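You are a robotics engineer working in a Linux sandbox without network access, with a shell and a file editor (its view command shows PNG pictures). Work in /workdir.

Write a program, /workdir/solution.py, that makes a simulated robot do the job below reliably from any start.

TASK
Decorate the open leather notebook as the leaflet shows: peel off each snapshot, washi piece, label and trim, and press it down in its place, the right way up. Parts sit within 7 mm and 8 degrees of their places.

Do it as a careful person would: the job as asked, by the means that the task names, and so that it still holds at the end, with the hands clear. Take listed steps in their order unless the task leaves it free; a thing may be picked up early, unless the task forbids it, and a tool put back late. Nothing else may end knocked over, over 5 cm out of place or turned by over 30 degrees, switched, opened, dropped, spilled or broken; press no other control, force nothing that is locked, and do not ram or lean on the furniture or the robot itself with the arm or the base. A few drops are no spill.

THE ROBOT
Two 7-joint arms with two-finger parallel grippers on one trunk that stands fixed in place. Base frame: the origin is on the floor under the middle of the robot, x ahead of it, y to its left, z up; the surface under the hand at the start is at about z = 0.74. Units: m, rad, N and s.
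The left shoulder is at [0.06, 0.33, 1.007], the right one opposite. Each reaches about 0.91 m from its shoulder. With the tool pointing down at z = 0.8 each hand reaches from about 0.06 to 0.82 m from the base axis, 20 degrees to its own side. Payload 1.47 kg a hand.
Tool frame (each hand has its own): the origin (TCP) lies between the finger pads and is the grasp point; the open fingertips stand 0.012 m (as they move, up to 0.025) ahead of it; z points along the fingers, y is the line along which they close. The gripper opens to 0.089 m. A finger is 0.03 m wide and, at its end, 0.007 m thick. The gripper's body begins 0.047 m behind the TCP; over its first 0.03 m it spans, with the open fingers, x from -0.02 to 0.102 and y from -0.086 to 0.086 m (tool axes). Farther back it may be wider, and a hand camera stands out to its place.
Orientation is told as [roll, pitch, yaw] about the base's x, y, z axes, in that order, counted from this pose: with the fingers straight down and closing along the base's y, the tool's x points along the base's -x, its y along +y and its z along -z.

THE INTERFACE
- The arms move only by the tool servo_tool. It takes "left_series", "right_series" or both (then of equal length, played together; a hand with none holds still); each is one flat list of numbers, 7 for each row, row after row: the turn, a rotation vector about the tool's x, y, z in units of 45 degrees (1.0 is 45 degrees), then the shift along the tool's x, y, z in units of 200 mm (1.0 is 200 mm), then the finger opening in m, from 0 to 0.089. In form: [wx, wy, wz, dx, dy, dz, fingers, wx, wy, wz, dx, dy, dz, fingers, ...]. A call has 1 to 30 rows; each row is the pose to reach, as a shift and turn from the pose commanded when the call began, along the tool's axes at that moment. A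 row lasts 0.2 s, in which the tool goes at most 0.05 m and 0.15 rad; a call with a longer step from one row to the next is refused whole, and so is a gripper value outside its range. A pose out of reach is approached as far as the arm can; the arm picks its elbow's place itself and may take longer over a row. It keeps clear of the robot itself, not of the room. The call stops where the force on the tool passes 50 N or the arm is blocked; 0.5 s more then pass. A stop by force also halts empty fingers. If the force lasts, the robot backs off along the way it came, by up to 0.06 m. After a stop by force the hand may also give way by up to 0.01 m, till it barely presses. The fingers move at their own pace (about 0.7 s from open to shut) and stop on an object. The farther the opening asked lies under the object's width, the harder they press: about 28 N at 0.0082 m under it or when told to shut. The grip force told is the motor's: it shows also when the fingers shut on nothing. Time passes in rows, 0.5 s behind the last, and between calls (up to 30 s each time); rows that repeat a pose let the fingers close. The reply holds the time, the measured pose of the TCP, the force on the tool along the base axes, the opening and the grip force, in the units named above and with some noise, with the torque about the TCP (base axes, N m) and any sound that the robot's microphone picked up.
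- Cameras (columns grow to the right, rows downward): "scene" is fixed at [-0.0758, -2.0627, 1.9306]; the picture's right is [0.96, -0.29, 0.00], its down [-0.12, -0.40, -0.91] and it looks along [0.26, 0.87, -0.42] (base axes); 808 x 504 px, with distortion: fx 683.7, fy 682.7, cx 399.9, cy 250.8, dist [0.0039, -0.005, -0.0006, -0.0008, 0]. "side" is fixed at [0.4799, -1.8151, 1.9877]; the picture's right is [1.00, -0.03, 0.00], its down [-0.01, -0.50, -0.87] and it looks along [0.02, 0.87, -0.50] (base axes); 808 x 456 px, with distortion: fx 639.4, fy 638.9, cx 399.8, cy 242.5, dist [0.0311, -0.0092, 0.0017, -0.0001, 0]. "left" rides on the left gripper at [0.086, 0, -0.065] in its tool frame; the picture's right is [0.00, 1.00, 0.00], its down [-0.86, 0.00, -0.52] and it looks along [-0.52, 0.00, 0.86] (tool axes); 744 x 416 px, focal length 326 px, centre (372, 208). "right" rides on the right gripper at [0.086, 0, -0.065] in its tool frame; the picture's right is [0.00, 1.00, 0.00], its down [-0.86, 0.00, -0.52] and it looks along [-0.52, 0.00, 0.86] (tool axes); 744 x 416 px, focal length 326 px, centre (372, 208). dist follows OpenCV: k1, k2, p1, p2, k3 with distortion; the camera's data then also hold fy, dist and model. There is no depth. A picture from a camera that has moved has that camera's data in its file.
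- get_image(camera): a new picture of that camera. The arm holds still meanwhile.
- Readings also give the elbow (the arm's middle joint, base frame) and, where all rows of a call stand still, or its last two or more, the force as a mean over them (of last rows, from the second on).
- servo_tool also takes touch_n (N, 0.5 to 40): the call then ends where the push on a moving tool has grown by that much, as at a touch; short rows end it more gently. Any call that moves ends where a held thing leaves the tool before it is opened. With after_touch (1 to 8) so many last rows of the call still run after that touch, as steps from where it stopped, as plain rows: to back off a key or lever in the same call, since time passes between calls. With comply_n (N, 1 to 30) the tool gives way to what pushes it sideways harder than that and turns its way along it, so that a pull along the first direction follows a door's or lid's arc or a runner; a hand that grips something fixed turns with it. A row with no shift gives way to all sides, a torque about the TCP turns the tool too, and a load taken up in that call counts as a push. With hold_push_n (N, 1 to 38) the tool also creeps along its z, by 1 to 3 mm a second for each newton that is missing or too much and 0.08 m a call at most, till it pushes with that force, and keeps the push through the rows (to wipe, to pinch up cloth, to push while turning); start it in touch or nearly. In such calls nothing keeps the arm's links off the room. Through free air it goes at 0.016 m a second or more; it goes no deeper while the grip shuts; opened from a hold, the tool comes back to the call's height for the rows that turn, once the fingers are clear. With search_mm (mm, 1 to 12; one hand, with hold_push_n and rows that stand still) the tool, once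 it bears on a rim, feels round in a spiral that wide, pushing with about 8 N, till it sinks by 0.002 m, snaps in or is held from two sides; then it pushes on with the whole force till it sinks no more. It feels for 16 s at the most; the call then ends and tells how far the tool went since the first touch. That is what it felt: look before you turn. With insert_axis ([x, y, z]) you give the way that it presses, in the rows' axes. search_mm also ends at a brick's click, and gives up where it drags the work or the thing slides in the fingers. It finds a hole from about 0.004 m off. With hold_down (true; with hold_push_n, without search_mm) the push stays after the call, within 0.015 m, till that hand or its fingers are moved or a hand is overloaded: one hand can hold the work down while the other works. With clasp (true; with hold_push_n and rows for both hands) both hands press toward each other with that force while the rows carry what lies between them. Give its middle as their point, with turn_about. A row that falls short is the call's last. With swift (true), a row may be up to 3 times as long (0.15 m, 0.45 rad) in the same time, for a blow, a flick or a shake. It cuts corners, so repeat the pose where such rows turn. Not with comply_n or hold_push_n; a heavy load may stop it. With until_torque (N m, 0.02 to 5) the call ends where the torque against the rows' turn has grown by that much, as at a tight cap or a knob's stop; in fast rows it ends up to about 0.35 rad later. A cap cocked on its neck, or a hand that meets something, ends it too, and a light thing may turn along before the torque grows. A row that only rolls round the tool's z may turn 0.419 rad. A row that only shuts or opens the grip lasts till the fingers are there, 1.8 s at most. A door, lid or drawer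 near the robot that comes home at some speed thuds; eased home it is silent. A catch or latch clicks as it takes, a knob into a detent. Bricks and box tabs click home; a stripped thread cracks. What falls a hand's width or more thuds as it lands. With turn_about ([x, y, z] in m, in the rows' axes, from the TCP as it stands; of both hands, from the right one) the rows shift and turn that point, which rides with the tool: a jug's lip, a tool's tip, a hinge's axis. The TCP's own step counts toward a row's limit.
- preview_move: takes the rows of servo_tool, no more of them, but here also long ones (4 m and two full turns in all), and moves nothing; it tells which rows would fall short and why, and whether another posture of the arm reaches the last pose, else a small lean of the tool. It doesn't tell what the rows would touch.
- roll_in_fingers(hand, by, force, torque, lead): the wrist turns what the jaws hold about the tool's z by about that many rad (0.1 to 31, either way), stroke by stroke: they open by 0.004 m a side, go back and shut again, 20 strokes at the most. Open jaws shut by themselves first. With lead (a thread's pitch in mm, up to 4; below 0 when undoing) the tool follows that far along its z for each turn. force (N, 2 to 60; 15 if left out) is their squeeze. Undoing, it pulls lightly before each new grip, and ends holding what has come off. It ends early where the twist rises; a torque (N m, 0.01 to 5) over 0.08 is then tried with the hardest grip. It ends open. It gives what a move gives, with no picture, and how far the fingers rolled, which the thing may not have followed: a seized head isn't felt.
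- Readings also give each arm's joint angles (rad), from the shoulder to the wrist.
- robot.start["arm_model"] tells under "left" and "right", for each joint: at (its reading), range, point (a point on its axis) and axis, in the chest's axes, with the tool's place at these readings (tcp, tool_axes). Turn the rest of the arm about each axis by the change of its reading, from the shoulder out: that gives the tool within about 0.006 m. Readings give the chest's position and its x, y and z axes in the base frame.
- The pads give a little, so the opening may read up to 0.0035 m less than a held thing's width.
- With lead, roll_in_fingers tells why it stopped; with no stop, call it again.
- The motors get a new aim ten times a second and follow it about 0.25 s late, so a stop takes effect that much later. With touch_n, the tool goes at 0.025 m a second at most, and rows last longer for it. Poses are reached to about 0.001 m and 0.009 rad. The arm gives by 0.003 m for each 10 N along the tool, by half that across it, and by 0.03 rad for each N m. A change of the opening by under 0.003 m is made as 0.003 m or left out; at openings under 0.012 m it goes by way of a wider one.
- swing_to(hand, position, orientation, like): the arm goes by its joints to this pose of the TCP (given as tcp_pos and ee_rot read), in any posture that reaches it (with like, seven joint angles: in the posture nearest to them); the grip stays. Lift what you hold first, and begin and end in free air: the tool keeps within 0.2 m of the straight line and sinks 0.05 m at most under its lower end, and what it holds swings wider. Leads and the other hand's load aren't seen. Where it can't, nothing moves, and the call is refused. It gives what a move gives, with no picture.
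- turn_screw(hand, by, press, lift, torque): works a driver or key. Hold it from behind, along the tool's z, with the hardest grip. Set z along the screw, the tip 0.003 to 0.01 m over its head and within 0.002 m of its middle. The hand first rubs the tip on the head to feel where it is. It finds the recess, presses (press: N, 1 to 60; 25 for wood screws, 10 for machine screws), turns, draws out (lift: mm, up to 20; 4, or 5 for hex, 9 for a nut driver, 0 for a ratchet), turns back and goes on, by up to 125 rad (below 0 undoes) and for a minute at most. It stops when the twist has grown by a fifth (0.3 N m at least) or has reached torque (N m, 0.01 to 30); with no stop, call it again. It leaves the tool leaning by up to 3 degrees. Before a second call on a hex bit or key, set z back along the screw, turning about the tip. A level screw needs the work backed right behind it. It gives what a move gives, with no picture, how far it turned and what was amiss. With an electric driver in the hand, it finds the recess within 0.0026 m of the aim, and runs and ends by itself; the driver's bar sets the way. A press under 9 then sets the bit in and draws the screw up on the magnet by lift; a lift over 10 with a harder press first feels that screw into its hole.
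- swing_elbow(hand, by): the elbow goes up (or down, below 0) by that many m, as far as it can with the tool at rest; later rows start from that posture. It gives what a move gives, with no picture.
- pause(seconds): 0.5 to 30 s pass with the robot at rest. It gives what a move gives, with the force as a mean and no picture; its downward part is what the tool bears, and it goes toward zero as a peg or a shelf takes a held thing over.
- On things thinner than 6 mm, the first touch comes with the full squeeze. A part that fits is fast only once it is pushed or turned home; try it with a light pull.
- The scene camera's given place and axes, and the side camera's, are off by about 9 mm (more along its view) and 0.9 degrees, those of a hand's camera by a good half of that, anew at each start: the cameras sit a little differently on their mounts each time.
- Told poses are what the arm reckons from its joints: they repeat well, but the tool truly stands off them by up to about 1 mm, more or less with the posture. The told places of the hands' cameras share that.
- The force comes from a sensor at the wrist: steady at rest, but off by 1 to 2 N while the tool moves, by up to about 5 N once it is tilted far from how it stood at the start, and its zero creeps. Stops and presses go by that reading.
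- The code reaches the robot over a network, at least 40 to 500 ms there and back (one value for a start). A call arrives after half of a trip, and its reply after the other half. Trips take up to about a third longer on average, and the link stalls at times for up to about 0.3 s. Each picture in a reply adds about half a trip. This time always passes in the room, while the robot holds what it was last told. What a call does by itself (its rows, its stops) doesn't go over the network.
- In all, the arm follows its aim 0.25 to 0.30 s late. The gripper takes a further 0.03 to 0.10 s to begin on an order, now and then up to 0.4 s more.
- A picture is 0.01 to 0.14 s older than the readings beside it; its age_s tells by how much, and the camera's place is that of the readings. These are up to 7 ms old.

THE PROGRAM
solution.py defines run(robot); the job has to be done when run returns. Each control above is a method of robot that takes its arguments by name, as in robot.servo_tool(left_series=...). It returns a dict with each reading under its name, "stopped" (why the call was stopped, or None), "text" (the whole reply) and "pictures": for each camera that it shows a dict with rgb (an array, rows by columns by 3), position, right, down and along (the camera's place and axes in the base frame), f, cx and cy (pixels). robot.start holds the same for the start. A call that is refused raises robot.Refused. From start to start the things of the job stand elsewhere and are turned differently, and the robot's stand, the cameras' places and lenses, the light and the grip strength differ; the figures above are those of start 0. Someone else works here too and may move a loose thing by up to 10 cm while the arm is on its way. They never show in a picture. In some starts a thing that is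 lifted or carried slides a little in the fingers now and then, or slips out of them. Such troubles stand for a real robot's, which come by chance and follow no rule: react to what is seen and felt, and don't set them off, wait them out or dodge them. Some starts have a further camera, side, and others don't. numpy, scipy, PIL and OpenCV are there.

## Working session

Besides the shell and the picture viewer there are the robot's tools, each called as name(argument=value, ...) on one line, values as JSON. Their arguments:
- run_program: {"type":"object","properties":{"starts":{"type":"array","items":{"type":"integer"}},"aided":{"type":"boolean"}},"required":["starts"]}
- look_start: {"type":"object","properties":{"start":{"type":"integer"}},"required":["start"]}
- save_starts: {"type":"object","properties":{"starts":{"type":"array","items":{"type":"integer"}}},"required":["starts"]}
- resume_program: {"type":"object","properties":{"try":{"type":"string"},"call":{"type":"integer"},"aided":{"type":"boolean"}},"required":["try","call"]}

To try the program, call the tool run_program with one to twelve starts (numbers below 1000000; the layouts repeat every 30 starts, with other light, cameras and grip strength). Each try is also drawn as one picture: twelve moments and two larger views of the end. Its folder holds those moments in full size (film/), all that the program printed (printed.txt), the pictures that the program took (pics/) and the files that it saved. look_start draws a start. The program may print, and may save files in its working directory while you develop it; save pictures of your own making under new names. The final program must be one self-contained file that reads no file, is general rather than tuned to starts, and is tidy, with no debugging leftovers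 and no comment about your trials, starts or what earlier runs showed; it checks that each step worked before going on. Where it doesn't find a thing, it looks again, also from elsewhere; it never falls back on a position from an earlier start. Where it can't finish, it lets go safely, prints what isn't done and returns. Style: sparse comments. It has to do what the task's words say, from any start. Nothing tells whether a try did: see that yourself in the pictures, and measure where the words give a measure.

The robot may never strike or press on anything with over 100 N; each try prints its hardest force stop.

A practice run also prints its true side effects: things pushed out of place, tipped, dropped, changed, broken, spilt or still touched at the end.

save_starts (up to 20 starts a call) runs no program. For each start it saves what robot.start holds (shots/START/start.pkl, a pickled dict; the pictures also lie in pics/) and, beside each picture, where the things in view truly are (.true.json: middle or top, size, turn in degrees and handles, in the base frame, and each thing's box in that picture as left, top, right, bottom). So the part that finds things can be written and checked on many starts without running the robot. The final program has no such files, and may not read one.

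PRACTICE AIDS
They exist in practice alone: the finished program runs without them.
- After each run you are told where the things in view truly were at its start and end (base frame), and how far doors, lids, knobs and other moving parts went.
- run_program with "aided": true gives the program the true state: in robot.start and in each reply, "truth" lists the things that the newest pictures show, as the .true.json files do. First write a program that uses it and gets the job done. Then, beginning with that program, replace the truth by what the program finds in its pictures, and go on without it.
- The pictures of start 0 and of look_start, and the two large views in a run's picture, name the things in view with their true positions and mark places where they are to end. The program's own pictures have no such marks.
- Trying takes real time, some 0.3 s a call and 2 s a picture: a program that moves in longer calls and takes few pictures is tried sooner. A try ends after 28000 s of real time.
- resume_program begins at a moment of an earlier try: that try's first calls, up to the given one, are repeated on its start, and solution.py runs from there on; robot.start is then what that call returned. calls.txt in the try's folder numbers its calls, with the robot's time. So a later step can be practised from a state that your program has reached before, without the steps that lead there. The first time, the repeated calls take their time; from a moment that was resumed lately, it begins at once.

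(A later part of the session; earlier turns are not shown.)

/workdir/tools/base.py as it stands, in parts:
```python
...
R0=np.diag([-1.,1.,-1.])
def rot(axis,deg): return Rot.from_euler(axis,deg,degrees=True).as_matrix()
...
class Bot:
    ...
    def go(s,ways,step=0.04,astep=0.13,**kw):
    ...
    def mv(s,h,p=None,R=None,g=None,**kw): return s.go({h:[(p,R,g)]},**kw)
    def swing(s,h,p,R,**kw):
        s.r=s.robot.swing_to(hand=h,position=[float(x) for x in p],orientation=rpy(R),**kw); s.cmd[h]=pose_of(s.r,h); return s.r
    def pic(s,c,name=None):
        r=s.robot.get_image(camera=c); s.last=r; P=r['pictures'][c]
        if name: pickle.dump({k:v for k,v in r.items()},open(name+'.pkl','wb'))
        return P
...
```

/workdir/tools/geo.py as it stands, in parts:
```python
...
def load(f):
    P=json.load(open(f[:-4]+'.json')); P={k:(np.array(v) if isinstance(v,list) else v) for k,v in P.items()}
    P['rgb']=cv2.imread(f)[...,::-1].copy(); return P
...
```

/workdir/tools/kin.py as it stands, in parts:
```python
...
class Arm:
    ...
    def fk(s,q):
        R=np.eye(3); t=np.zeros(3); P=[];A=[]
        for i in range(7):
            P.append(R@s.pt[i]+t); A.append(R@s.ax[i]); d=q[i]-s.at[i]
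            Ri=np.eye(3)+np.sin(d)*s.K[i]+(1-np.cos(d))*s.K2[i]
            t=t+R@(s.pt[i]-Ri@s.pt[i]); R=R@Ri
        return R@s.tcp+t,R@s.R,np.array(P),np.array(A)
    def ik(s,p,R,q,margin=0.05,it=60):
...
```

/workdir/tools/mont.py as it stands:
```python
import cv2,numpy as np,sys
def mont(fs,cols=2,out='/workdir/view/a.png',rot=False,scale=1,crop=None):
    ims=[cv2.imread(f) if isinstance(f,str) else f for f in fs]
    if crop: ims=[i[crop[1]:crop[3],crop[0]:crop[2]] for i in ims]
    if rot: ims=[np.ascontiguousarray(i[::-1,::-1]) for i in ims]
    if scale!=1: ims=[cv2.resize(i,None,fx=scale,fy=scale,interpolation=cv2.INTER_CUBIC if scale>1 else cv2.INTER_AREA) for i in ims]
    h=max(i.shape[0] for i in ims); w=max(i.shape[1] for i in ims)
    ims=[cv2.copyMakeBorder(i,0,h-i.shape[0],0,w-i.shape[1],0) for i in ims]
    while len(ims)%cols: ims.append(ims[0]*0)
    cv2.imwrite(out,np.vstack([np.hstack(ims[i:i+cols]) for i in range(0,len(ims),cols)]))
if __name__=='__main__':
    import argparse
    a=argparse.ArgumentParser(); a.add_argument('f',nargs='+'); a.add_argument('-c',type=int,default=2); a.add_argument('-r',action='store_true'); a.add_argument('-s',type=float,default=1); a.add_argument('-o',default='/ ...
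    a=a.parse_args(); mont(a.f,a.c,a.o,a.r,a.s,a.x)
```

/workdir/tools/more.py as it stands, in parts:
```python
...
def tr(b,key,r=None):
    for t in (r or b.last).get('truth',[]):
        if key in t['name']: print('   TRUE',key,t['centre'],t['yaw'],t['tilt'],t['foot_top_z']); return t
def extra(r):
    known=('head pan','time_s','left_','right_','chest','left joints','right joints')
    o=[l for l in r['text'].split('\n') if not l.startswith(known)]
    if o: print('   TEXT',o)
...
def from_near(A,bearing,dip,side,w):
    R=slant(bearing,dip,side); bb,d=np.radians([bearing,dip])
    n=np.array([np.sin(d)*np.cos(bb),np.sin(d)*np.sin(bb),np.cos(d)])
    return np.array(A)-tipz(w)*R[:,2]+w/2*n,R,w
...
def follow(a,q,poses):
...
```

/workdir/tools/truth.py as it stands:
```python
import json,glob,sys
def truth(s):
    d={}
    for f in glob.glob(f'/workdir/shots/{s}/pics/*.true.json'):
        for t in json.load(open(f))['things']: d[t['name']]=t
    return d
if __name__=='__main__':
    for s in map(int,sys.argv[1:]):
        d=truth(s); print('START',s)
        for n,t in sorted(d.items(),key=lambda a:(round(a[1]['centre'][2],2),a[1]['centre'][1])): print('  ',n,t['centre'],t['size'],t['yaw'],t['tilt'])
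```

View /workdir/start0/pics/000_left.png

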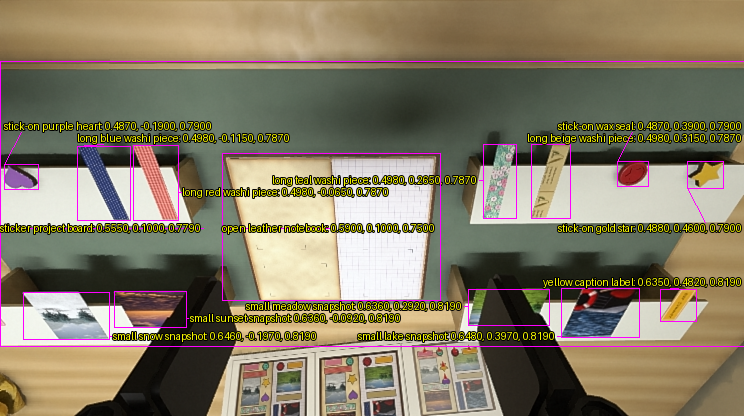

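View /workdir/start0/pics/000_scene.png

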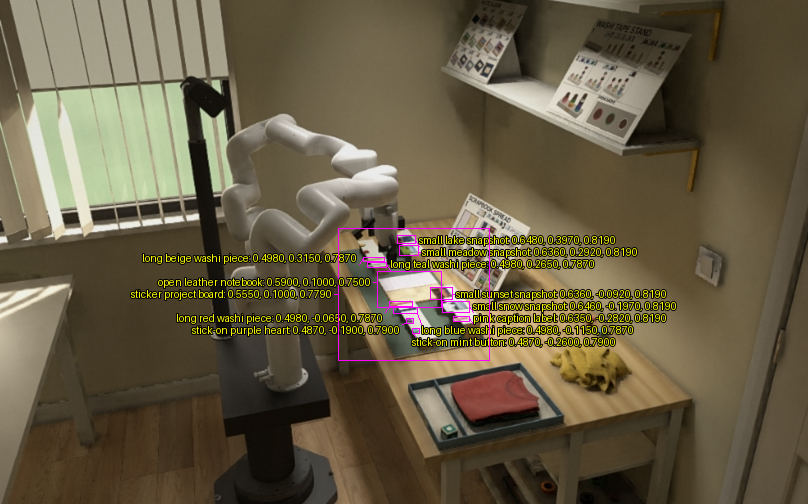

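```bash
cd /workdir; ls runs/004_start0/pics runs/005_start0/pics runs/006_start0/pics view; cat runs/021_start8/printed.txt | tail -20; python3 -c "
import pickle,numpy as np
st=pickle.load(open('shots/8/start.pkl','rb'))
for h in ('left','right'):
    m=st['arm_model'][h]
    for k,v in m.items(): print(h,k,v)
print([k for k in st])
print(st['text'])
"
```

```text
runs/004_start0/pics:
000_left.json
000_left.png
000_right.json
000_right.png
000_scene.json
000_scene.png
000_side.json
000_side.png
002_left.json
002_left.png
004_left.json
004_left.png
006_left.json
006_left.png
009_left.json
009_left.png
011_left.json
011_left.png
014_left.json
014_left.png

runs/005_start0/pics:
000_left.json
000_left.png
000_right.json
000_right.png
000_scene.json
000_scene.png
000_side.json
000_side.png
003_left.json
003_left.png
006_left.json
006_left.png
008_left.json
008_left.png
010_left.json
010_left.png
012_left.json
012_left.png
015_left.json
015_left.png
017_left.json
017_left.png
019_left.json
019_left.png
022_left.json
022_left.png
025_left.json
025_left.png
028_left.json
028_left.png
030_left.json
030_left.png

runs/006_start0/pics:
000_left.json
000_left.png
000_right.json
000_right.png
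000_scene.json
000_scene.png
000_side.json
000_side.png
005_right.json
005_right.png
008_right.json
008_right.png
010_right.json
010_right.png
012_right.json
012_right.png
016_right.json
016_right.png
020_right.json
020_right.png
022_right.json
022_right.png
024_right.json
024_right.png

view:
a.png
ra.png
rb.png
1 1000000000.0 None None
-1 1000000000.0 None None
Traceback (most recent call last):
  File "solution.py", line 164, in run
    b.swing('left',*poses[0],like=[float(x) for x in q])
                                                     ^
TypeError: 'NoneType' object is not iterable
left at [0.07697, 0.1042, 0.46949, 1.5961, -0.04782, 1.45316, -2.59164]
left range [[-3.05433, 3.05433], [-2.02458, 2.05949], [-3.05433, 3.05433], [-0.05236, 3.15905], [-3.05433, 3.05433], [-1.65806, 3.10669], [-3.05433, 3.05433]]
left point [[0.06, 0.33, 0.0], [0.06, 0.33, 0.0], [0.0904, 0.3277, 0.2914], [0.135, 0.3004, 0.2865], [0.4346, 0.121, 0.3231], [0.4346, 0.121, 0.3231], [0.4994, 0.0813, 0.2261]]
left axis [[0.0, 0.0, -1.0], [0.077, 0.997, 0.0], [-0.1036, 0.008, -0.9946], [0.5173, 0.8545, -0.047], [-0.8466, 0.519, 0.1178], [0.5227, 0.8525, 0.0004], [0.0002, -0.0006, 1.0]]
left slides [False, False, False, False, False, False, False]
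left tcp [0.4994, 0.0814, 0.0763]
left tool_axes [[-1.0, 0.0, 0.0002], [0.0, 1.0, 0.0006], [-0.0002, 0.0006, -1.0]]
right at [1.27514, -0.81123, -0.68714, 2.15164, -0.48136, 1.6612, -2.42758]
right range [[-3.05433, 3.05433], [-2.02458, 2.05949], [-3.05433, 3.05433], [-0.05236, 3.15905], [-3.05433, 3.05433], [-1.65806, 3.10669], [-3.05433, 3.05433]]
right point [[0.06, -0.33, 0.0], [0.06, -0.33, 0.0], [-0.0019, -0.5332, 0.2018], [0.0381, -0.5162, 0.2312], [0.3147, -0.3241, 0.3307], [0.3147, -0.3241, 0.3307], [0.3722, -0.2744, 0.2338]]
right axis [[0.0, 0.0, 1.0], [-0.9566, 0.2914, 0.0], [-0.2113, -0.6936, 0.6886], [-0.6123, 0.6431, 0.4599], [0.7529, 0.6519, 0.0907], [-0.6545, 0.7561, -0.0014], [0.0013, -0.0007, -1.0]]
right slides [False, False, False, False, False, False, False]
right tcp [0.3724, -0.2745, 0.084]
right tool_axes [[-1.0, 0.0005, -0.0013], [0.0005, 1.0, -0.0007], [0.0013, -0.0007, -1.0]]
['stopped', 'text', 'time_s', 'left_tcp_pos', 'left_ee_rot', 'left_force', 'left_ft_torque', 'left_grip_width', 'left_gripper_force', 'left_joint angles', 'left_elbow', 'right_tcp_pos', 'right_ee_rot', 'right_force', 'right_ft_torque', 'right_grip_width', 'right_gripper_force', 'right_joint angles', 'right_elbow', 'chest position', 'chest axes', 'head pan, tilt', 'pictures', 'arm_model']
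time_s: 0.0
left_tcp_pos: [0.4992, 0.0816, 1.0834]
left_ee_rot: [0.0, 0.0, 0.0]
left_force: [0.0, 0.0, 0.0]
left_ft_torque: [0.0, 0.0, 0.0]
left_grip_width: 0.0888
left_gripper_force: 0.1
left_joint angles: [0.077, 0.105, 0.469, 1.595, -0.047, 1.454, -2.592]
left_elbow: [0.1349, 0.3, 1.2939]
right_tcp_pos: [0.3725, -0.2744, 1.091]
right_ee_rot: [0.0, -0.002, 0.0]
right_force: [0.0, 0.0, 0.0]
right_ft_torque: [0.0, 0.0, 0.0]
right_grip_width: 0.0888
right_gripper_force: 0.0
right_joint angles: [1.276, -0.812, -0.688, 2.152, -0.482, 1.662, -2.428]
right_elbow: [0.038, -0.5162, 1.2378]
chest position: [0.0001, -0.0, 1.0071]
chest axes: [[1.0, 0.0004, 0.0], [-0.0004, 1.0, 0.0], [0.0, 0.0, 1.0]]
head pan, tilt: [-0.099, 0.955]
```

```bash
cd /workdir; python3 tools/mont.py -c 2 runs/005_start0/pics/0{03,06,15,17,22,28}_left.png; cp view/a.png view/b.png;  python3 tools/mont.py -r -c 2 runs/006_start0/pics/0{05,08,10,12,16,20}_right.png
```

```text
(no output)
```

View /workdir/view/b.png

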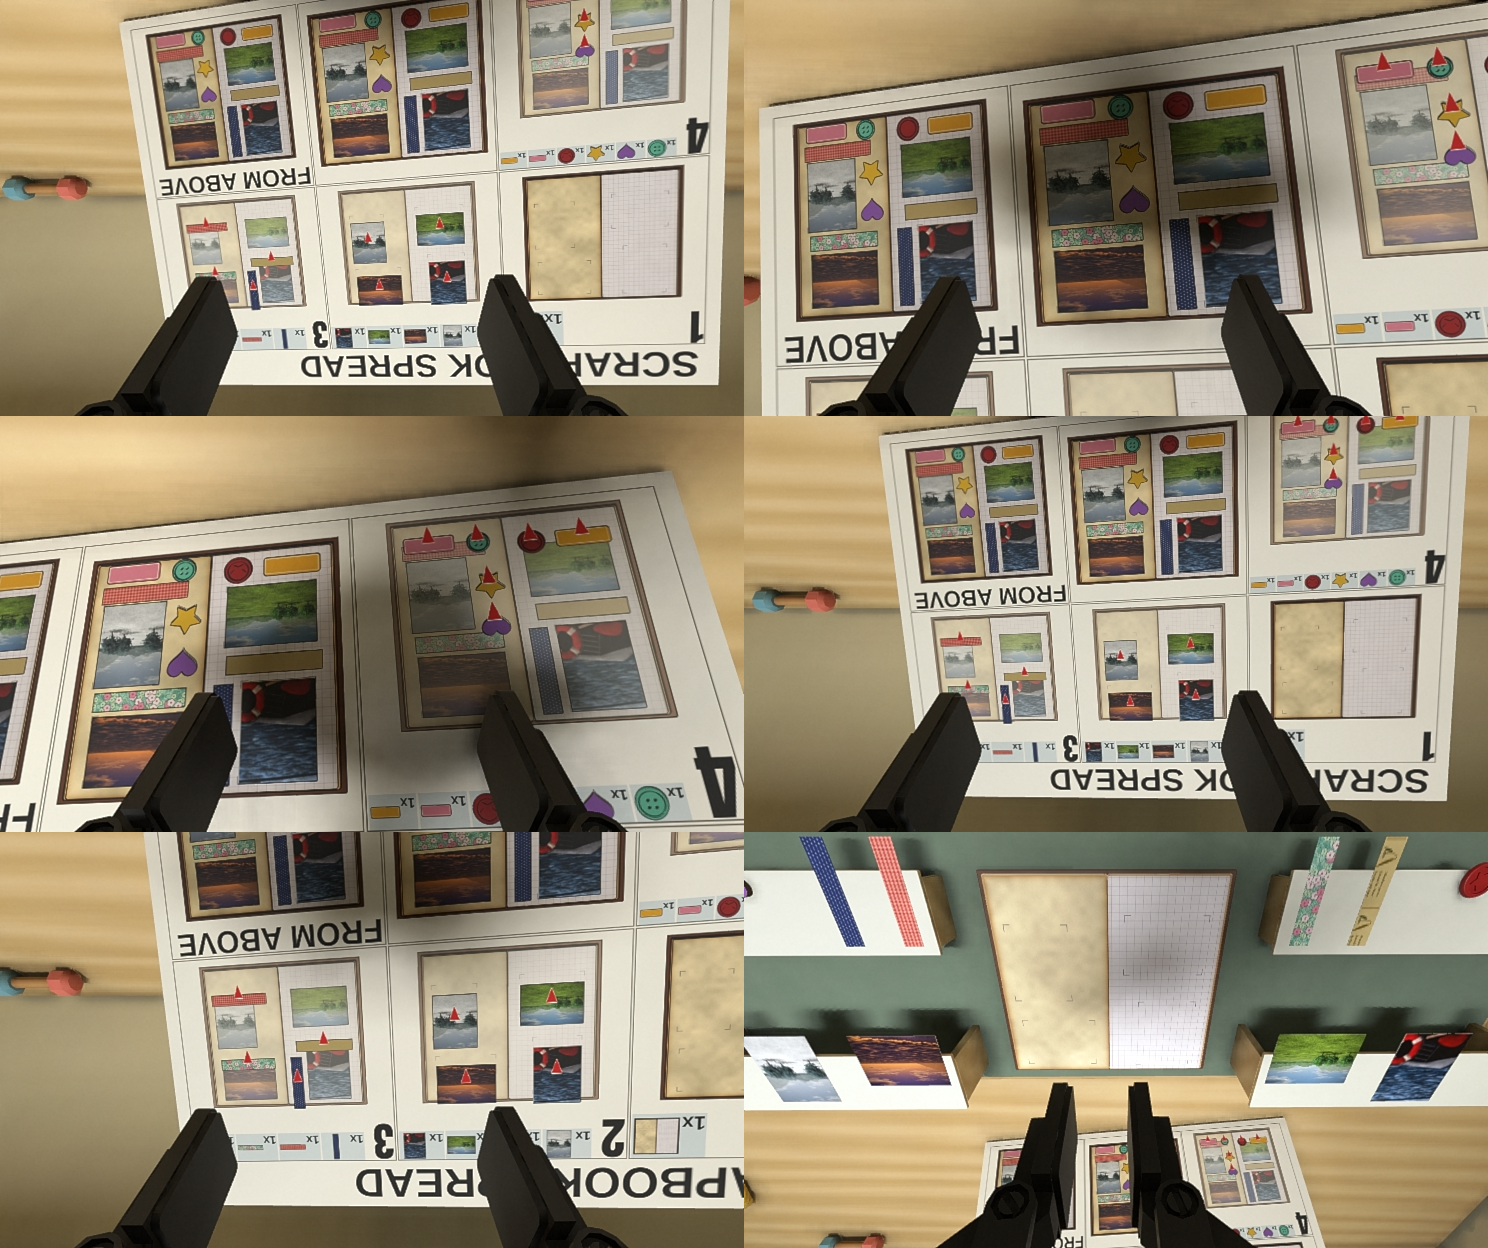

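View /workdir/view/a.png

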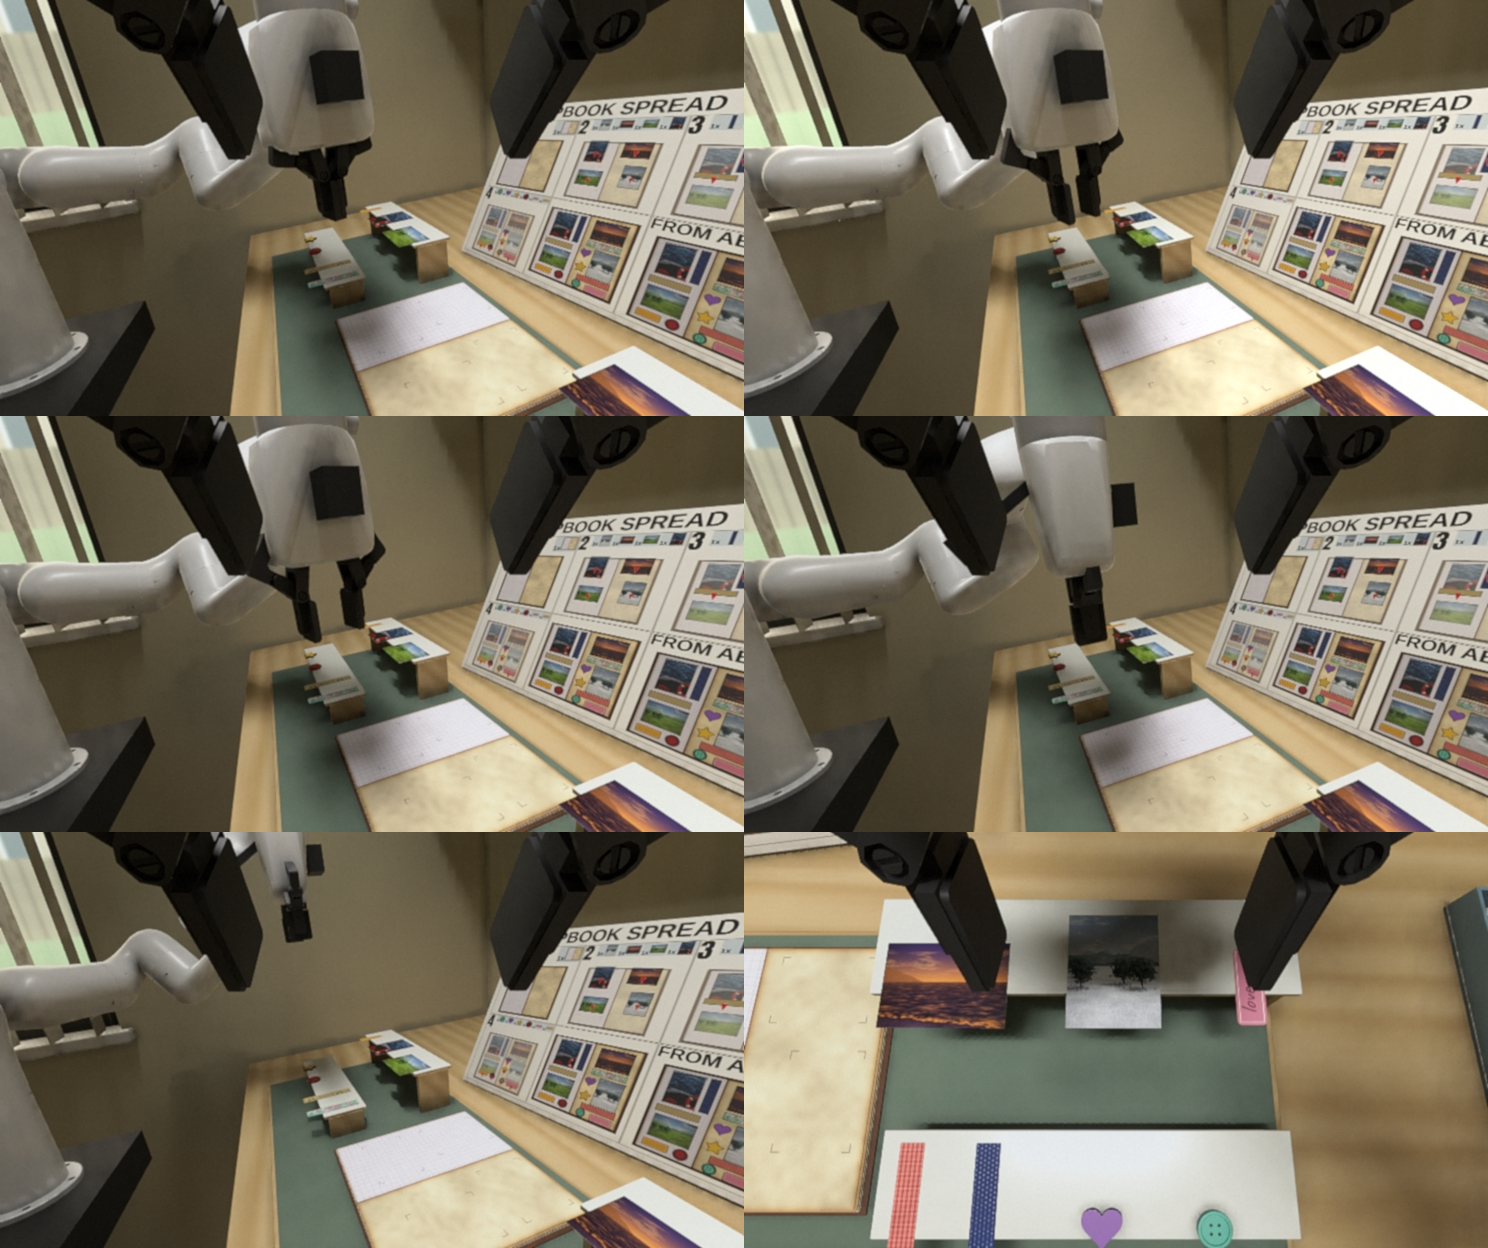

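```bash
cd /workdir; cat > tools/more2.py <<'EOF'
def seeds(h,p,R):
    s=1 if h=='left' else -1
    w=np.array(p)-0.25*R[:,2]; az=np.arctan2(w[1]-0.33*s,w[0]-0.06)
    out=[]
    for sw in (0,0.6,-0.6):
        for j7 in (-2,0,2):
            out.append(np.array([-s*az+sw,0.0,-sw,1.2,0,0.8,j7]))
    return out
def plan2(a,h,poses,verbose=False):
    best=(1e9,None,None); seen=[]
    for q in seeds(h,*poses[0]):
        q,e=a.ik(*poses[0],q,margin=0.1,it=60)
        if e>0 or any(np.abs(q-x).max()<0.15 for x in seen): continue
        seen.append(q)
        qs=follow(a,q,poses)
        if verbose: print('   seed',q.round(2),None if qs is None else qs[-1].round(2))
        if qs is None: continue
        m=np.minimum(qs-a.lo,a.hi-qs).min(0); el=min(a.fk(x)[2][3][2] for x in qs)
        c=-3*el+np.sum(np.maximum(0,0.8-m)**2)+0.1*np.abs(np.diff(qs,axis=0)).sum()
        if c<best[0]: best=(c,q,qs)
    return best
EOF
cat > tools/mk.sh <<'EOF'
#!/bin/bash
cat /workdir/tools/base.py /workdir/tools/kin.py /workdir/tools/more.py /workdir/tools/more2.py "$@" > /workdir/solution.py
EOF
cat > exp/p1.py <<'EOF'
import time
st=pickle.load(open('/workdir/shots/8/start.pkl','rb'))
up=np.array([0,0,1.])
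for N in [(.49,0),(.44,.1)]:
  N=np.array([*N,0])
  for h in('left','right'):
   a=Arm(st,h)
   for dip in (40,50,60,70):
    for side in (1,-1):
        T=N+[-0.132+.009,0.215,0.787]; tgt=N+[0.0024,0.098,0.753]
        P=lambda A,bb,d,w=0: from_near(A,bb,d,side,w)[:2]
        poses=[P(T+[-0.02,0,0.06],0,dip),P(T+[-0.02,0,0],0,dip),P(T,0,dip),P(T+[0.03,0,0.08],0,dip),P(tgt+0.13*up,-90,70),P(tgt+0.01*up,-90,70),P(tgt+0.005*up,-90,96,0.06)]
        t=time.time(); c,q,qs=plan2(a,h,poses)
        print(N[:2],h,dip,side,round(c,2),None if q is None else (q.round(2),qs[-1].round(2),a.fk(q)[2][4].round(2)),round(time.time()-t,2))
EOF
cat tools/base.py tools/kin.py tools/more.py tools/more2.py exp/p1.py > /tmp/t.py; python3 /tmp/t.py
```

```text
[0.49 0.  ] left 40 1 -1.48 (array([-0.08, -0.84,  1.63,  3.06,  2.13, -0.04,  1.02]), array([-1.44, -1.24,  1.75,  1.94,  1.2 ,  1.28, -0.14]), array([0.1 , 0.17, 0.97])) 0.08
[0.49 0.  ] left 40 -1 1000000000.0 None 0.05
[0.49 0.  ] left 50 1 -1.4 (array([ 0.22, -0.43,  0.96,  2.97,  2.  , -0.32,  0.69]), array([ 0.11,  0.5 ,  0.49,  2.02, -0.46,  0.78,  0.9 ]), array([0.14, 0.16, 1.02])) 0.11
[0.49 0.  ] left 50 -1 -0.54 (array([ 0.33, -0.39,  0.86,  2.99,  1.9 , -0.37, -2.36]), array([ 0.12,  0.5 ,  0.48,  2.02, -0.45,  0.78, -2.25]), array([0.13, 0.16, 1.02])) 0.1
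[0.49 0.  ] left 60 1 -1.54 (array([-0.27, -1.4 ,  1.28,  3.06,  1.38,  0.91,  1.33]), array([-1.44, -1.25,  1.74,  1.94,  1.21,  1.29, -0.15]), array([0.15, 0.2 , 1.04])) 0.1
[0.49 0.  ] left 60 -1 -1.56 (array([ 1.16, -1.01, -0.82,  3.06, -1.38,  0.91, -0.14]), array([ 2.66, -1.06, -1.85,  1.94, -1.19,  1.26, -1.83]), array([0.2 , 0.29, 1.08])) 0.05
[0.49 0.  ] left 70 1 -2.2 (array([ 0.02, -0.77,  0.62,  3.02,  0.48,  0.52,  1.74]), array([ 0.54,  0.45,  0.04,  2.04, -0.16,  0.72,  0.7 ]), array([0.18, 0.23, 1.08])) 0.12
[0.49 0.  ] left 70 -1 -1.78 (array([ 1.24, -0.95, -0.87,  2.94, -1.16,  0.95, -0.3 ]), array([ 2.68, -0.98, -1.91,  1.95, -1.12,  1.19, -1.86]), array([0.23, 0.29, 1.09])) 0.11
[0.49 0.  ] right 40 1 -2.64 (array([ 1.06,  0.55,  0.36,  1.81, -1.28,  1.11,  0.6 ]), array([ 0.33,  0.65,  0.43,  1.81, -0.28,  0.68,  0.89]), array([0.17, 0.15, 1.05])) 0.1
[0.49 0.  ] right 40 -1 -2.5 (array([ 0.97,  0.58,  0.48,  1.8 , -1.33,  1.15, -2.53]), array([ 0.23,  0.68,  0.55,  1.81, -0.39,  0.7 , -2.18]), array([0.17, 0.15, 1.05])) 0.08
[0.49 0.  ] right 50 1 -2.63 (array([ 0.92,  0.54,  0.45,  1.78, -1.14,  1.03,  0.45]), array([ 0.31,  0.65,  0.46,  1.81, -0.31,  0.69,  0.91]), array([0.2 , 0.15, 1.08])) 0.09
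[0.49 0.  ] right 50 -1 -2.33 (array([ 0.92,  0.54,  0.46,  1.78, -1.14,  1.03, -2.69]), array([ 0.31,  0.65,  0.46,  1.81, -0.31,  0.69, -2.23]), array([0.2 , 0.15, 1.08])) 0.08
[0.49 0.  ] right 60 1 -2.63 (array([ 0.96,  0.51,  0.34,  1.76, -0.87,  0.92,  0.23]), array([ 0.46,  0.62,  0.28,  1.82, -0.13,  0.66,  0.8 ]), array([0.23, 0.14, 1.09])) 0.09
[0.49 0.  ] right 60 -1 -2.1 (array([ 0.85,  0.53,  0.48,  1.75, -0.94,  0.97, -2.88]), array([ 0.2 ,  0.7 ,  0.59,  1.8 , -0.44,  0.71, -2.15]), array([0.23, 0.14, 1.09])) 0.06
[0.49 0.  ] right 70 1 -2.64 (array([ 1.  ,  0.5 ,  0.23,  1.71, -0.57,  0.89, -0.02]), array([0.61, 0.6 , 0.12, 1.82, 0.02, 0.66, 0.69]), array([0.25, 0.14, 1.1 ])) 0.09
[0.49 0.  ] right 70 -1 -1.87 (array([ 0.5 ,  0.69,  0.89,  1.67, -0.99,  1.11, -2.95]), array([-0.26,  1.29,  1.36,  1.72, -1.3 ,  1.22, -1.75]), array([0.27, 0.14, 1.11])) 0.06
[0.44 0.1 ] left 40 1 1000000000.0 None 0.12
[0.44 0.1 ] left 40 -1 1000000000.0 None 0.12
[0.44 0.1 ] left 50 1 1000000000.0 None 0.11
[0.44 0.1 ] left 50 -1 1000000000.0 None 0.11
[0.44 0.1 ] left 60 1 1000000000.0 None 0.11
[0.44 0.1 ] left 60 -1 1000000000.0 None 0.11
[0.44 0.1 ] left 70 1 1000000000.0 None 0.11
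[0.44 0.1 ] left 70 -1 1000000000.0 None 0.11
[0.44 0.1 ] right 40 1 1000000000.0 None 0.07
[0.44 0.1 ] right 40 -1 1000000000.0 None 0.07
[0.44 0.1 ] right 50 1 1000000000.0 None 0.07
[0.44 0.1 ] right 50 -1 1000000000.0 None 0.06
[0.44 0.1 ] right 60 1 1000000000.0 None 0.07
[0.44 0.1 ] right 60 -1 1000000000.0 None 0.04
[0.44 0.1 ] right 70 1 1000000000.0 None 0.07
[0.44 0.1 ] right 70 -1 1000000000.0 None 0.04
```

```bash
cd /workdir; cat > exp/p2.py <<'EOF'
import sys; sys.path.insert(0,'/workdir/tools')
from truth import truth
Ns={}
for s in range(30):
    c=truth(s)['open leather notebook']['centre']; Ns.setdefault((round(c[0],3),round(c[1],3)),[]).append(s)
for k in sorted(Ns): print(k,Ns[k])
st=pickle.load(open('/workdir/shots/8/start.pkl','rb'))
rng=np.random.default_rng(0)
for N in [(.44,.1),(.44,.05),(.44,-.05),(.49,.1)]:
  N=np.array([*N,0])
  for y in (0.215,0.165,-.215):
   for h in('left','right'):
    a=Arm(st,h); 
    for dip in (45,60,75):
        T=N+[-0.132+.009,y,0.787]; side=1
        p,R,_=from_near(T,0,dip,side,0); sol=[]
        for k in range(25):
            q=rng.uniform(a.lo,a.hi); q[3]=rng.uniform(1,3); q[1]*=.6
            q,e=a.ik(p,R,q,margin=0.1,it=60)
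            if e==0:
                P=a.fk(q)[2]; m=np.minimum(q-a.lo,a.hi-q)[:6].min()
                if P[3][2]>0.95: sol.append((-m,q,P[3],P[4]))
        sol.sort(key=lambda x:x[0])
        if sol: print(N[:2],y,h,dip,len(sol),round(-sol[0][0],2),sol[0][1].round(2),sol[0][2].round(2),sol[0][3].round(2))
        else: print(N[:2],y,h,dip,'none')
EOF
cat tools/base.py tools/kin.py tools/more.py tools/more2.py exp/p2.py > /tmp/t.py; python3 /tmp/t.py
```

```text
(0.44, -0.05) [21]
(0.44, 0.0) [11, 14]
(0.44, 0.05) [17]
(0.44, 0.1) [4, 7, 13, 19, 22, 23, 28, 29]
(0.49, -0.05) [24]
(0.49, 0.0) [8]
(0.49, 0.05) [15]
(0.49, 0.1) [10, 20]
(0.49, 0.15) [25, 27]
(0.54, -0.05) [5]
(0.54, 0.05) [3]
(0.54, 0.1) [1, 6, 12]
(0.59, 0.0) [18]
(0.59, 0.05) [2, 26]
(0.59, 0.1) [0, 16]
(0.59, 0.15) [9]
[0.44 0.1 ] 0.215 left 45 none
[0.44 0.1 ] 0.215 left 60 7 0.15 [ 0.01 -0.44  0.46  3.01  2.6  -0.08 -0.56] [-0.02  0.31  1.29] [0.22 0.25 1.04]
[0.44 0.1 ] 0.215 left 75 6 0.36 [ 1.14 -0.31 -0.77  2.8   2.35 -0.44 -0.49] [0.07 0.39 1.3 ] [0.28 0.25 1.06]
[0.44 0.1 ] 0.215 right 45 11 1.11 [ 1.18  0.95  0.39  1.3  -1.24  1.2   0.49] [ 0.14 -0.08  1.14] [0.15 0.25 1.  ]
[0.44 0.1 ] 0.215 right 60 9 1.18 [ 1.24  0.88  0.16  1.29 -0.78  1.    0.2 ] [ 0.14 -0.08  1.15] [0.19 0.24 1.03]
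[0.44 0.1 ] 0.215 right 75 13 1.15 [ 1.43  0.91 -0.26  1.21 -0.06  0.97 -0.26] [ 0.11 -0.07  1.15] [0.23 0.24 1.04]
[0.44 0.1 ] 0.165 left 45 none
[0.44 0.1 ] 0.165 left 60 7 0.18 [-0.18 -0.43  0.53  2.91 -2.87 -0.11 -1.46] [-0.01  0.29  1.29] [0.25 0.26 1.06]
[0.44 0.1 ] 0.165 left 75 11 0.32 [-1.21 -0.68  1.14  2.84 -1.96 -0.69 -2.63] [0.04 0.16 1.25] [0.28 0.33 1.06]
[0.44 0.1 ] 0.165 right 45 6 1.32 [ 1.39  0.74  0.01  1.6  -1.03  0.96  0.52] [ 0.1  -0.1   1.19] [0.15 0.2  1.01]
[0.44 0.1 ] 0.165 right 60 10 1.32 [ 1.63  0.74 -0.39  1.61 -0.37  0.74  0.04] [ 0.07 -0.1   1.19] [0.18 0.19 1.02]
[0.44 0.1 ] 0.165 right 75 12 1.34 [ 1.12  0.72  0.15  1.51 -0.46  0.88 -0.05] [ 0.15 -0.12  1.19] [0.24 0.19 1.05]
[0.44 0.1 ] -0.215 left 45 14 0.96 [ 1.01  0.38  0.33  2.2  -1.33  0.91 -2.35] [0.13 0.19 1.26] [ 0.16 -0.06  1.02]
[0.44 0.1 ] -0.215 left 60 14 1.0 [ 0.14  0.73  1.21  2.16 -1.44  1.16 -2.53] [0.26 0.25 1.21] [ 0.22 -0.05  1.04]
[0.44 0.1 ] -0.215 left 75 17 1.08 [-0.02  0.92  1.35  2.08 -1.32  1.2  -2.75] [0.3  0.28 1.18] [ 0.28 -0.04  1.06]
[0.44 0.1 ] -0.215 right 45 14 0.34 [ 0.46  0.6   0.96  2.82  1.37 -1.27 -1.64] [ 0.21 -0.21  1.23] [ 0.07 -0.11  0.93]
[0.44 0.1 ] -0.215 right 60 18 0.52 [ 2.47  0.72 -1.73  2.64 -2.14 -0.39  1.5 ] [-0.05 -0.17  1.23] [ 0.25 -0.12  1.06]
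[0.44 0.1 ] -0.215 right 75 14 0.71 [-0.01  0.24  1.08  2.45  2.3  -0.61 -2.95] [ 0.16 -0.28  1.29] [ 0.23 -0.04  1.05]
[0.44 0.05] 0.215 left 45 none
[0.44 0.05] 0.215 left 60 9 0.24 [-0.12 -0.41  0.82  2.92  2.8  -0.11 -0.53] [-0.02  0.28  1.29] [0.21 0.2  1.04]
[0.44 0.05] 0.215 left 75 12 0.39 [ 0.85 -0.15 -0.34  2.71  2.66 -0.39 -0.64] [0.08 0.34 1.3 ] [0.29 0.2  1.06]
[0.44 0.05] 0.215 right 45 15 1.27 [ 1.1   0.79  0.4   1.58 -1.27  1.13  0.59] [ 0.15 -0.1   1.18] [0.16 0.2  1.01]
[0.44 0.05] 0.215 right 60 10 1.36 [ 1.31  0.7   0.    1.59 -0.71  0.84  0.22] [ 0.12 -0.11  1.2 ] [0.2  0.19 1.03]
[0.44 0.05] 0.215 right 75 7 1.24 [ 0.79  0.82  0.63  1.48 -0.84  1.03  0.14] [ 0.21 -0.14  1.18] [0.26 0.19 1.05]
[0.44 0.05] 0.165 left 45 7 0.2 [-0.26 -0.7   1.26  2.96 -2.71  0.01 -0.94] [-0.1   0.24  1.24] [0.17 0.17 1.02]
[0.44 0.05] 0.165 left 60 10 0.32 [-0.27 -0.38  1.24  2.83  2.66 -0.16 -0.1 ] [-0.02  0.26  1.29] [0.19 0.14 1.03]
[0.44 0.05] 0.165 left 75 11 0.47 [ 1.91 -0.2  -1.1   2.69  2.3  -0.5  -0.03] [0.12 0.35 1.3 ] [0.25 0.14 1.05]
[0.44 0.05] 0.165 right 45 15 1.35 [ 0.99  0.67  0.47  1.81 -1.33  1.1   0.68] [ 0.16 -0.14  1.21] [0.16 0.16 1.01]
[0.44 0.05] 0.165 right 60 12 1.22 [ 0.53  0.84  0.98  1.77 -1.36  1.21  0.52] [ 0.24 -0.17  1.18] [0.21 0.15 1.04]
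[0.44 0.05] 0.165 right 75 12 1.38 [ 1.36  0.57 -0.18  1.77 -0.23  0.72 -0.19] [ 0.11 -0.13  1.23] [0.23 0.14 1.05]
[0.44 0.05] -0.215 left 45 21 1.15 [ 0.78  0.58  0.65  2.01 -1.42  1.12 -2.38] [0.18 0.17 1.23] [ 0.16 -0.11  1.02]
[0.44 0.05] -0.215 left 60 15 1.18 [ 0.28  0.88  1.19  1.97 -1.48  1.28 -2.56] [0.27 0.22 1.18] [ 0.22 -0.1   1.04]
[0.44 0.05] -0.215 left 75 14 1.23 [ 0.4   0.63  0.87  1.93 -0.96  0.92 -2.9 ] [0.23 0.21 1.22] [ 0.26 -0.09  1.05]
[0.44 0.05] -0.215 right 45 14 0.22 [ 2.83  0.82 -1.15  2.89  2.22 -0.04 -2.02] [-0.14 -0.21  1.19] [ 0.08 -0.13  0.93]
[0.44 0.05] -0.215 right 60 16 0.44 [-0.48 -0.35  1.62  2.72  2.52 -0.23 -2.94] [-0.01 -0.24  1.28] [ 0.17 -0.09  1.01]
[0.44 0.05] -0.215 right 75 11 0.52 [ 2.53 -0.41 -1.51  2.64  2.03 -0.71 -2.78] [ 0.18 -0.35  1.28] [ 0.22 -0.09  1.04]
[ 0.44 -0.05] 0.215 left 45 13 0.35 [-0.38 -0.77  1.47  2.81 -2.62 -0.09 -0.89] [-0.11  0.21  1.22] [0.17 0.12 1.02]
[ 0.44 -0.05] 0.215 left 60 16 0.38 [-0.54 -0.57  1.17  2.78 -2.22 -0.26 -1.75] [-0.04  0.22  1.26] [0.25 0.18 1.06]
[ 0.44 -0.05] 0.215 left 75 15 0.38 [-1.16 -1.37  1.37  2.69 -1.66 -1.28 -2.32] [-0.01  0.05  1.08] [0.3  0.22 1.06]
[ 0.44 -0.05] 0.215 right 45 14 1.16 [ 0.51  0.77  1.    2.   -1.59  1.34  0.78] [ 0.23 -0.18  1.2 ] [0.16 0.11 1.02]
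[ 0.44 -0.05] 0.215 right 60 12 1.19 [ 0.3   0.84  1.16  1.97 -1.46  1.25  0.58] [ 0.27 -0.21  1.19] [0.22 0.1  1.04]
[ 0.44 -0.05] 0.215 right 75 15 1.21 [ 0.71  0.49  0.5   1.95 -0.7   0.77  0.1 ] [ 0.18 -0.19  1.24] [0.25 0.09 1.05]
[ 0.44 -0.05] 0.165 left 45 16 0.45 [-0.45 -0.88  1.51  2.71 -2.24 -0.2  -1.24] [-0.12  0.19  1.2 ] [0.18 0.09 1.03]
[ 0.44 -0.05] 0.165 left 60 17 0.52 [ 2.21  0.23 -0.93  2.64  2.15 -0.39  0.67] [0.04 0.23 1.29] [0.14 0.06 1.  ]
[ 0.44 -0.05] 0.165 left 75 16 0.49 [-0.34  0.9   1.56  2.55  1.73 -1.17  0.63] [0.29 0.36 1.19] [0.2  0.05 1.04]
[ 0.44 -0.05] 0.165 right 45 14 0.97 [ 0.25  0.85  1.24  2.19 -1.7   1.47  0.82] [ 0.27 -0.22  1.19] [0.16 0.06 1.02]
[ 0.44 -0.05] 0.165 right 60 11 0.97 [ 0.73  0.36  0.49  2.19 -1.09  0.75  0.49] [ 0.15 -0.21  1.27] [0.21 0.05 1.04]
[ 0.44 -0.05] 0.165 right 75 8 1.04 [ 0.25  0.51  0.93  2.12 -0.95  0.82  0.23] [ 0.21 -0.25  1.25] [0.26 0.04 1.05]
[ 0.44 -0.05] -0.215 left 45 13 1.12 [ 0.83  0.94  0.83  1.57 -1.54  1.37 -2.51] [0.21 0.11 1.15] [ 0.16 -0.2   1.01]
[ 0.44 -0.05] -0.215 left 60 9 1.05 [ 2.    0.95 -0.89  1.62  0.26  0.72  2.8 ] [-0.01  0.08  1.15] [ 0.16 -0.19  1.01]
[ 0.44 -0.05] -0.215 left 75 13 1.34 [ 1.35  0.71 -0.15  1.53 -0.21  0.83  2.95] [0.12 0.11 1.19] [ 0.23 -0.19  1.05]
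[ 0.44 -0.05] -0.215 right 45 none
[ 0.44 -0.05] -0.215 right 60 11 0.21 [-0.18 -0.44  0.41  2.94 -2.63 -0.1   1.32] [-0.02 -0.29  1.29] [ 0.25 -0.28  1.06]
[ 0.44 -0.05] -0.215 right 75 9 0.44 [-0.79 -0.29  0.91  2.71 -2.62 -0.39  1.24] [ 0.05 -0.26  1.3 ] [ 0.32 -0.29  1.07]
[0.49 0.1 ] 0.215 left 45 11 0.11 [ 0.31 -0.4  -0.38  3.05 -2.92  0.32 -1.92] [-0.    0.37  1.3 ] [0.23 0.34 1.03]
[0.49 0.1 ] 0.215 left 60 13 0.29 [-0.34 -0.29  0.72  2.87  2.46 -0.01 -0.49] [0.03 0.28 1.3 ] [0.26 0.25 1.04]
[0.49 0.1 ] 0.215 left 75 10 0.52 [-1.52 -0.33  1.31  2.64 -2.26 -0.48 -2.53] [0.11 0.25 1.29] [0.34 0.38 1.06]
[0.49 0.1 ] 0.215 right 45 10 1.1 [ 1.53  0.96 -0.3   1.29 -0.71  0.88  0.26] [ 0.09 -0.06  1.14] [0.19 0.24 0.99]
[0.49 0.1 ] 0.215 right 60 10 1.1 [ 1.07  0.96  0.34  1.19 -0.93  1.06  0.17] [ 0.17 -0.09  1.14] [0.24 0.24 1.03]
[0.49 0.1 ] 0.215 right 75 6 1.01 [ 0.9   1.05  0.58  1.03 -0.82  1.17 -0.03] [ 0.21 -0.1   1.11] [0.29 0.24 1.05]
[0.49 0.1 ] 0.165 left 45 16 0.14 [-0.54 -0.93  1.73  3.02  2.65  0.32  0.29] [-0.12  0.16  1.17] [0.16 0.19 0.96]
[0.49 0.1 ] 0.165 left 60 16 0.34 [-0.51 -0.32  1.14  2.82  2.48 -0.05 -0.24] [0.02 0.25 1.29] [0.25 0.19 1.03]
[0.49 0.1 ] 0.165 left 75 13 0.27 [-0.91 -1.51  1.44  2.89  1.59  1.34  0.89] [-0.08  0.07  1.03] [0.24 0.22 1.03]
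[0.49 0.1 ] 0.165 right 45 14 1.27 [ 1.53  0.79 -0.29  1.57 -0.83  0.79  0.37] [ 0.08 -0.09  1.18] [0.2  0.19 1.  ]
[0.49 0.1 ] 0.165 right 60 12 1.3 [ 1.09  0.76  0.2   1.5  -0.85  0.89  0.21] [ 0.16 -0.11  1.18] [0.25 0.19 1.03]
[0.49 0.1 ] 0.165 right 75 8 1.29 [ 1.2   0.77 -0.04  1.42 -0.28  0.87 -0.23] [ 0.15 -0.11  1.18] [0.28 0.19 1.04]
[0.49 0.1 ] -0.215 left 45 16 1.01 [ 0.16  0.88  1.22  2.15 -1.77  1.43 -2.41] [0.29 0.24 1.18] [ 0.21 -0.06  1.01]
[0.49 0.1 ] -0.215 left 60 9 1.05 [ 0.39  0.5   0.78  2.11 -1.25  0.85 -2.68] [0.21 0.23 1.25] [ 0.26 -0.05  1.04]
[0.49 0.1 ] -0.215 left 75 14 1.14 [ 0.13  0.65  1.02  2.02 -1.06  0.91 -2.95] [0.25 0.26 1.22] [ 0.31 -0.04  1.05]
[0.49 0.1 ] -0.215 right 45 17 0.36 [-0.28 -0.2   1.11  2.8  -1.84  0.41  1.05] [ 0.04 -0.28  1.3 ] [ 0.22 -0.15  1.03]
[0.49 0.1 ] -0.215 right 60 18 0.57 [ 1.68  0.21 -0.56  2.58  1.95 -0.39 -2.45] [ 0.08 -0.22  1.28] [ 0.19 -0.06  1.  ]
[0.49 0.1 ] -0.215 right 75 15 0.83 [ 1.85  0.66 -1.44  2.33 -2.2  -0.67  1.34] [ 0.06 -0.14  1.23] [ 0.37 -0.13  1.07]/tmp/t.py:91: RuntimeWarning: divide by zero encountered in scalar divide
  dq*=min(1,0.4/np.abs(dq).max())
```

```bash
cd /workdir; cat >> tools/more2.py <<'EOF'
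UP=np.array([0,0,1.])
def park(b,h):
    s=1 if h=='left' else -1
    p,R=b.cmd[h]
    b.mv(h,[0.33,s*0.52,1.05],rot('z',s*40)@R0)
def snap(b,h,tag,key=None,pic=True):
    print(tag,b.r[h+'_tcp_pos'],'F',b.r[h+'_force'],'g',b.r[h+'_grip_width'],b.r[h+'_gripper_force'],b.r[h+'_joint angles'],b.r['stopped'])
    extra(b.r)
    if pic:
        b.pic(h)
        if key: tr(b,key)
EOF
cat > exp/e16.py <<'EOF'
def run(robot):
    b=Bot(robot); N=np.array([0.49,0,0]); key='blue'; L=0.08; h='left'; side=1
    park(b,'right')
    end=N+[-0.132,-0.215,0.787]; dip=60; depth=0.009
    tgt=N+[0.0581-0.04,0.0169,0.753]
    a=Arm(robot.start,h)
    T=end+[depth,0,0.001]
    P=lambda A,bb,d,w=0: from_near(A,bb,d,side,w)
    poses=[P(T+[-0.02,0,0.08],0,dip),P(T+[-0.02,0,0],0,dip),P(T,0,dip),P(T+[0.03,0,0.1],0,dip),P(tgt+0.13*UP,0,60),P(tgt+0.01*UP,0,60),P(tgt+0.005*UP,0,96,0.06)]
    c,q,qs=plan2(a,h,[x[:2] for x in poses],True); print(c,q)
    b.swing(h,*poses[0][:2],like=[float(x) for x in q])
    w=0.022
    A0=T+[-0.0055-0.005,0,-0.0095]
    b.go({h:[P(A0+[0,0,0.06],0,dip,w),P(A0+[0,0,0.01],0,dip,w)]}); snap(b,h,'above',key)
    b.go({h:[P(A0,0,dip,w)]},step=0.005); snap(b,h,'in',key)
    b.go({h:[P(A0+[0.005,0,0],0,dip,w)]},step=0.003); snap(b,h,'touch',key)
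    b.go({h:[P(T,0,dip,w)]},step=0.003); snap(b,h,'scoop',key)
    b.go({h:[P(T,0,dip,0.012),P(T,0,dip,0.0),P(T,0,dip,0.0)]}); snap(b,h,'shut',key); tr(b,'board')
    for s in (0.004,0.007,0.01,0.013,0.016,0.02,0.025,0.03,0.04,0.05,0.06,0.08):
        b.go({h:[P(T+s*np.array([0.5,0,0.866]),0,dip)]},step=0.003); snap(b,h,'peel %.3f'%s,key,s in(0.01,0.02,0.03,0.05,0.08))
    tr(b,'board')
EOF
tools/mk.sh exp/e16.py
```

```text
(no output)
```

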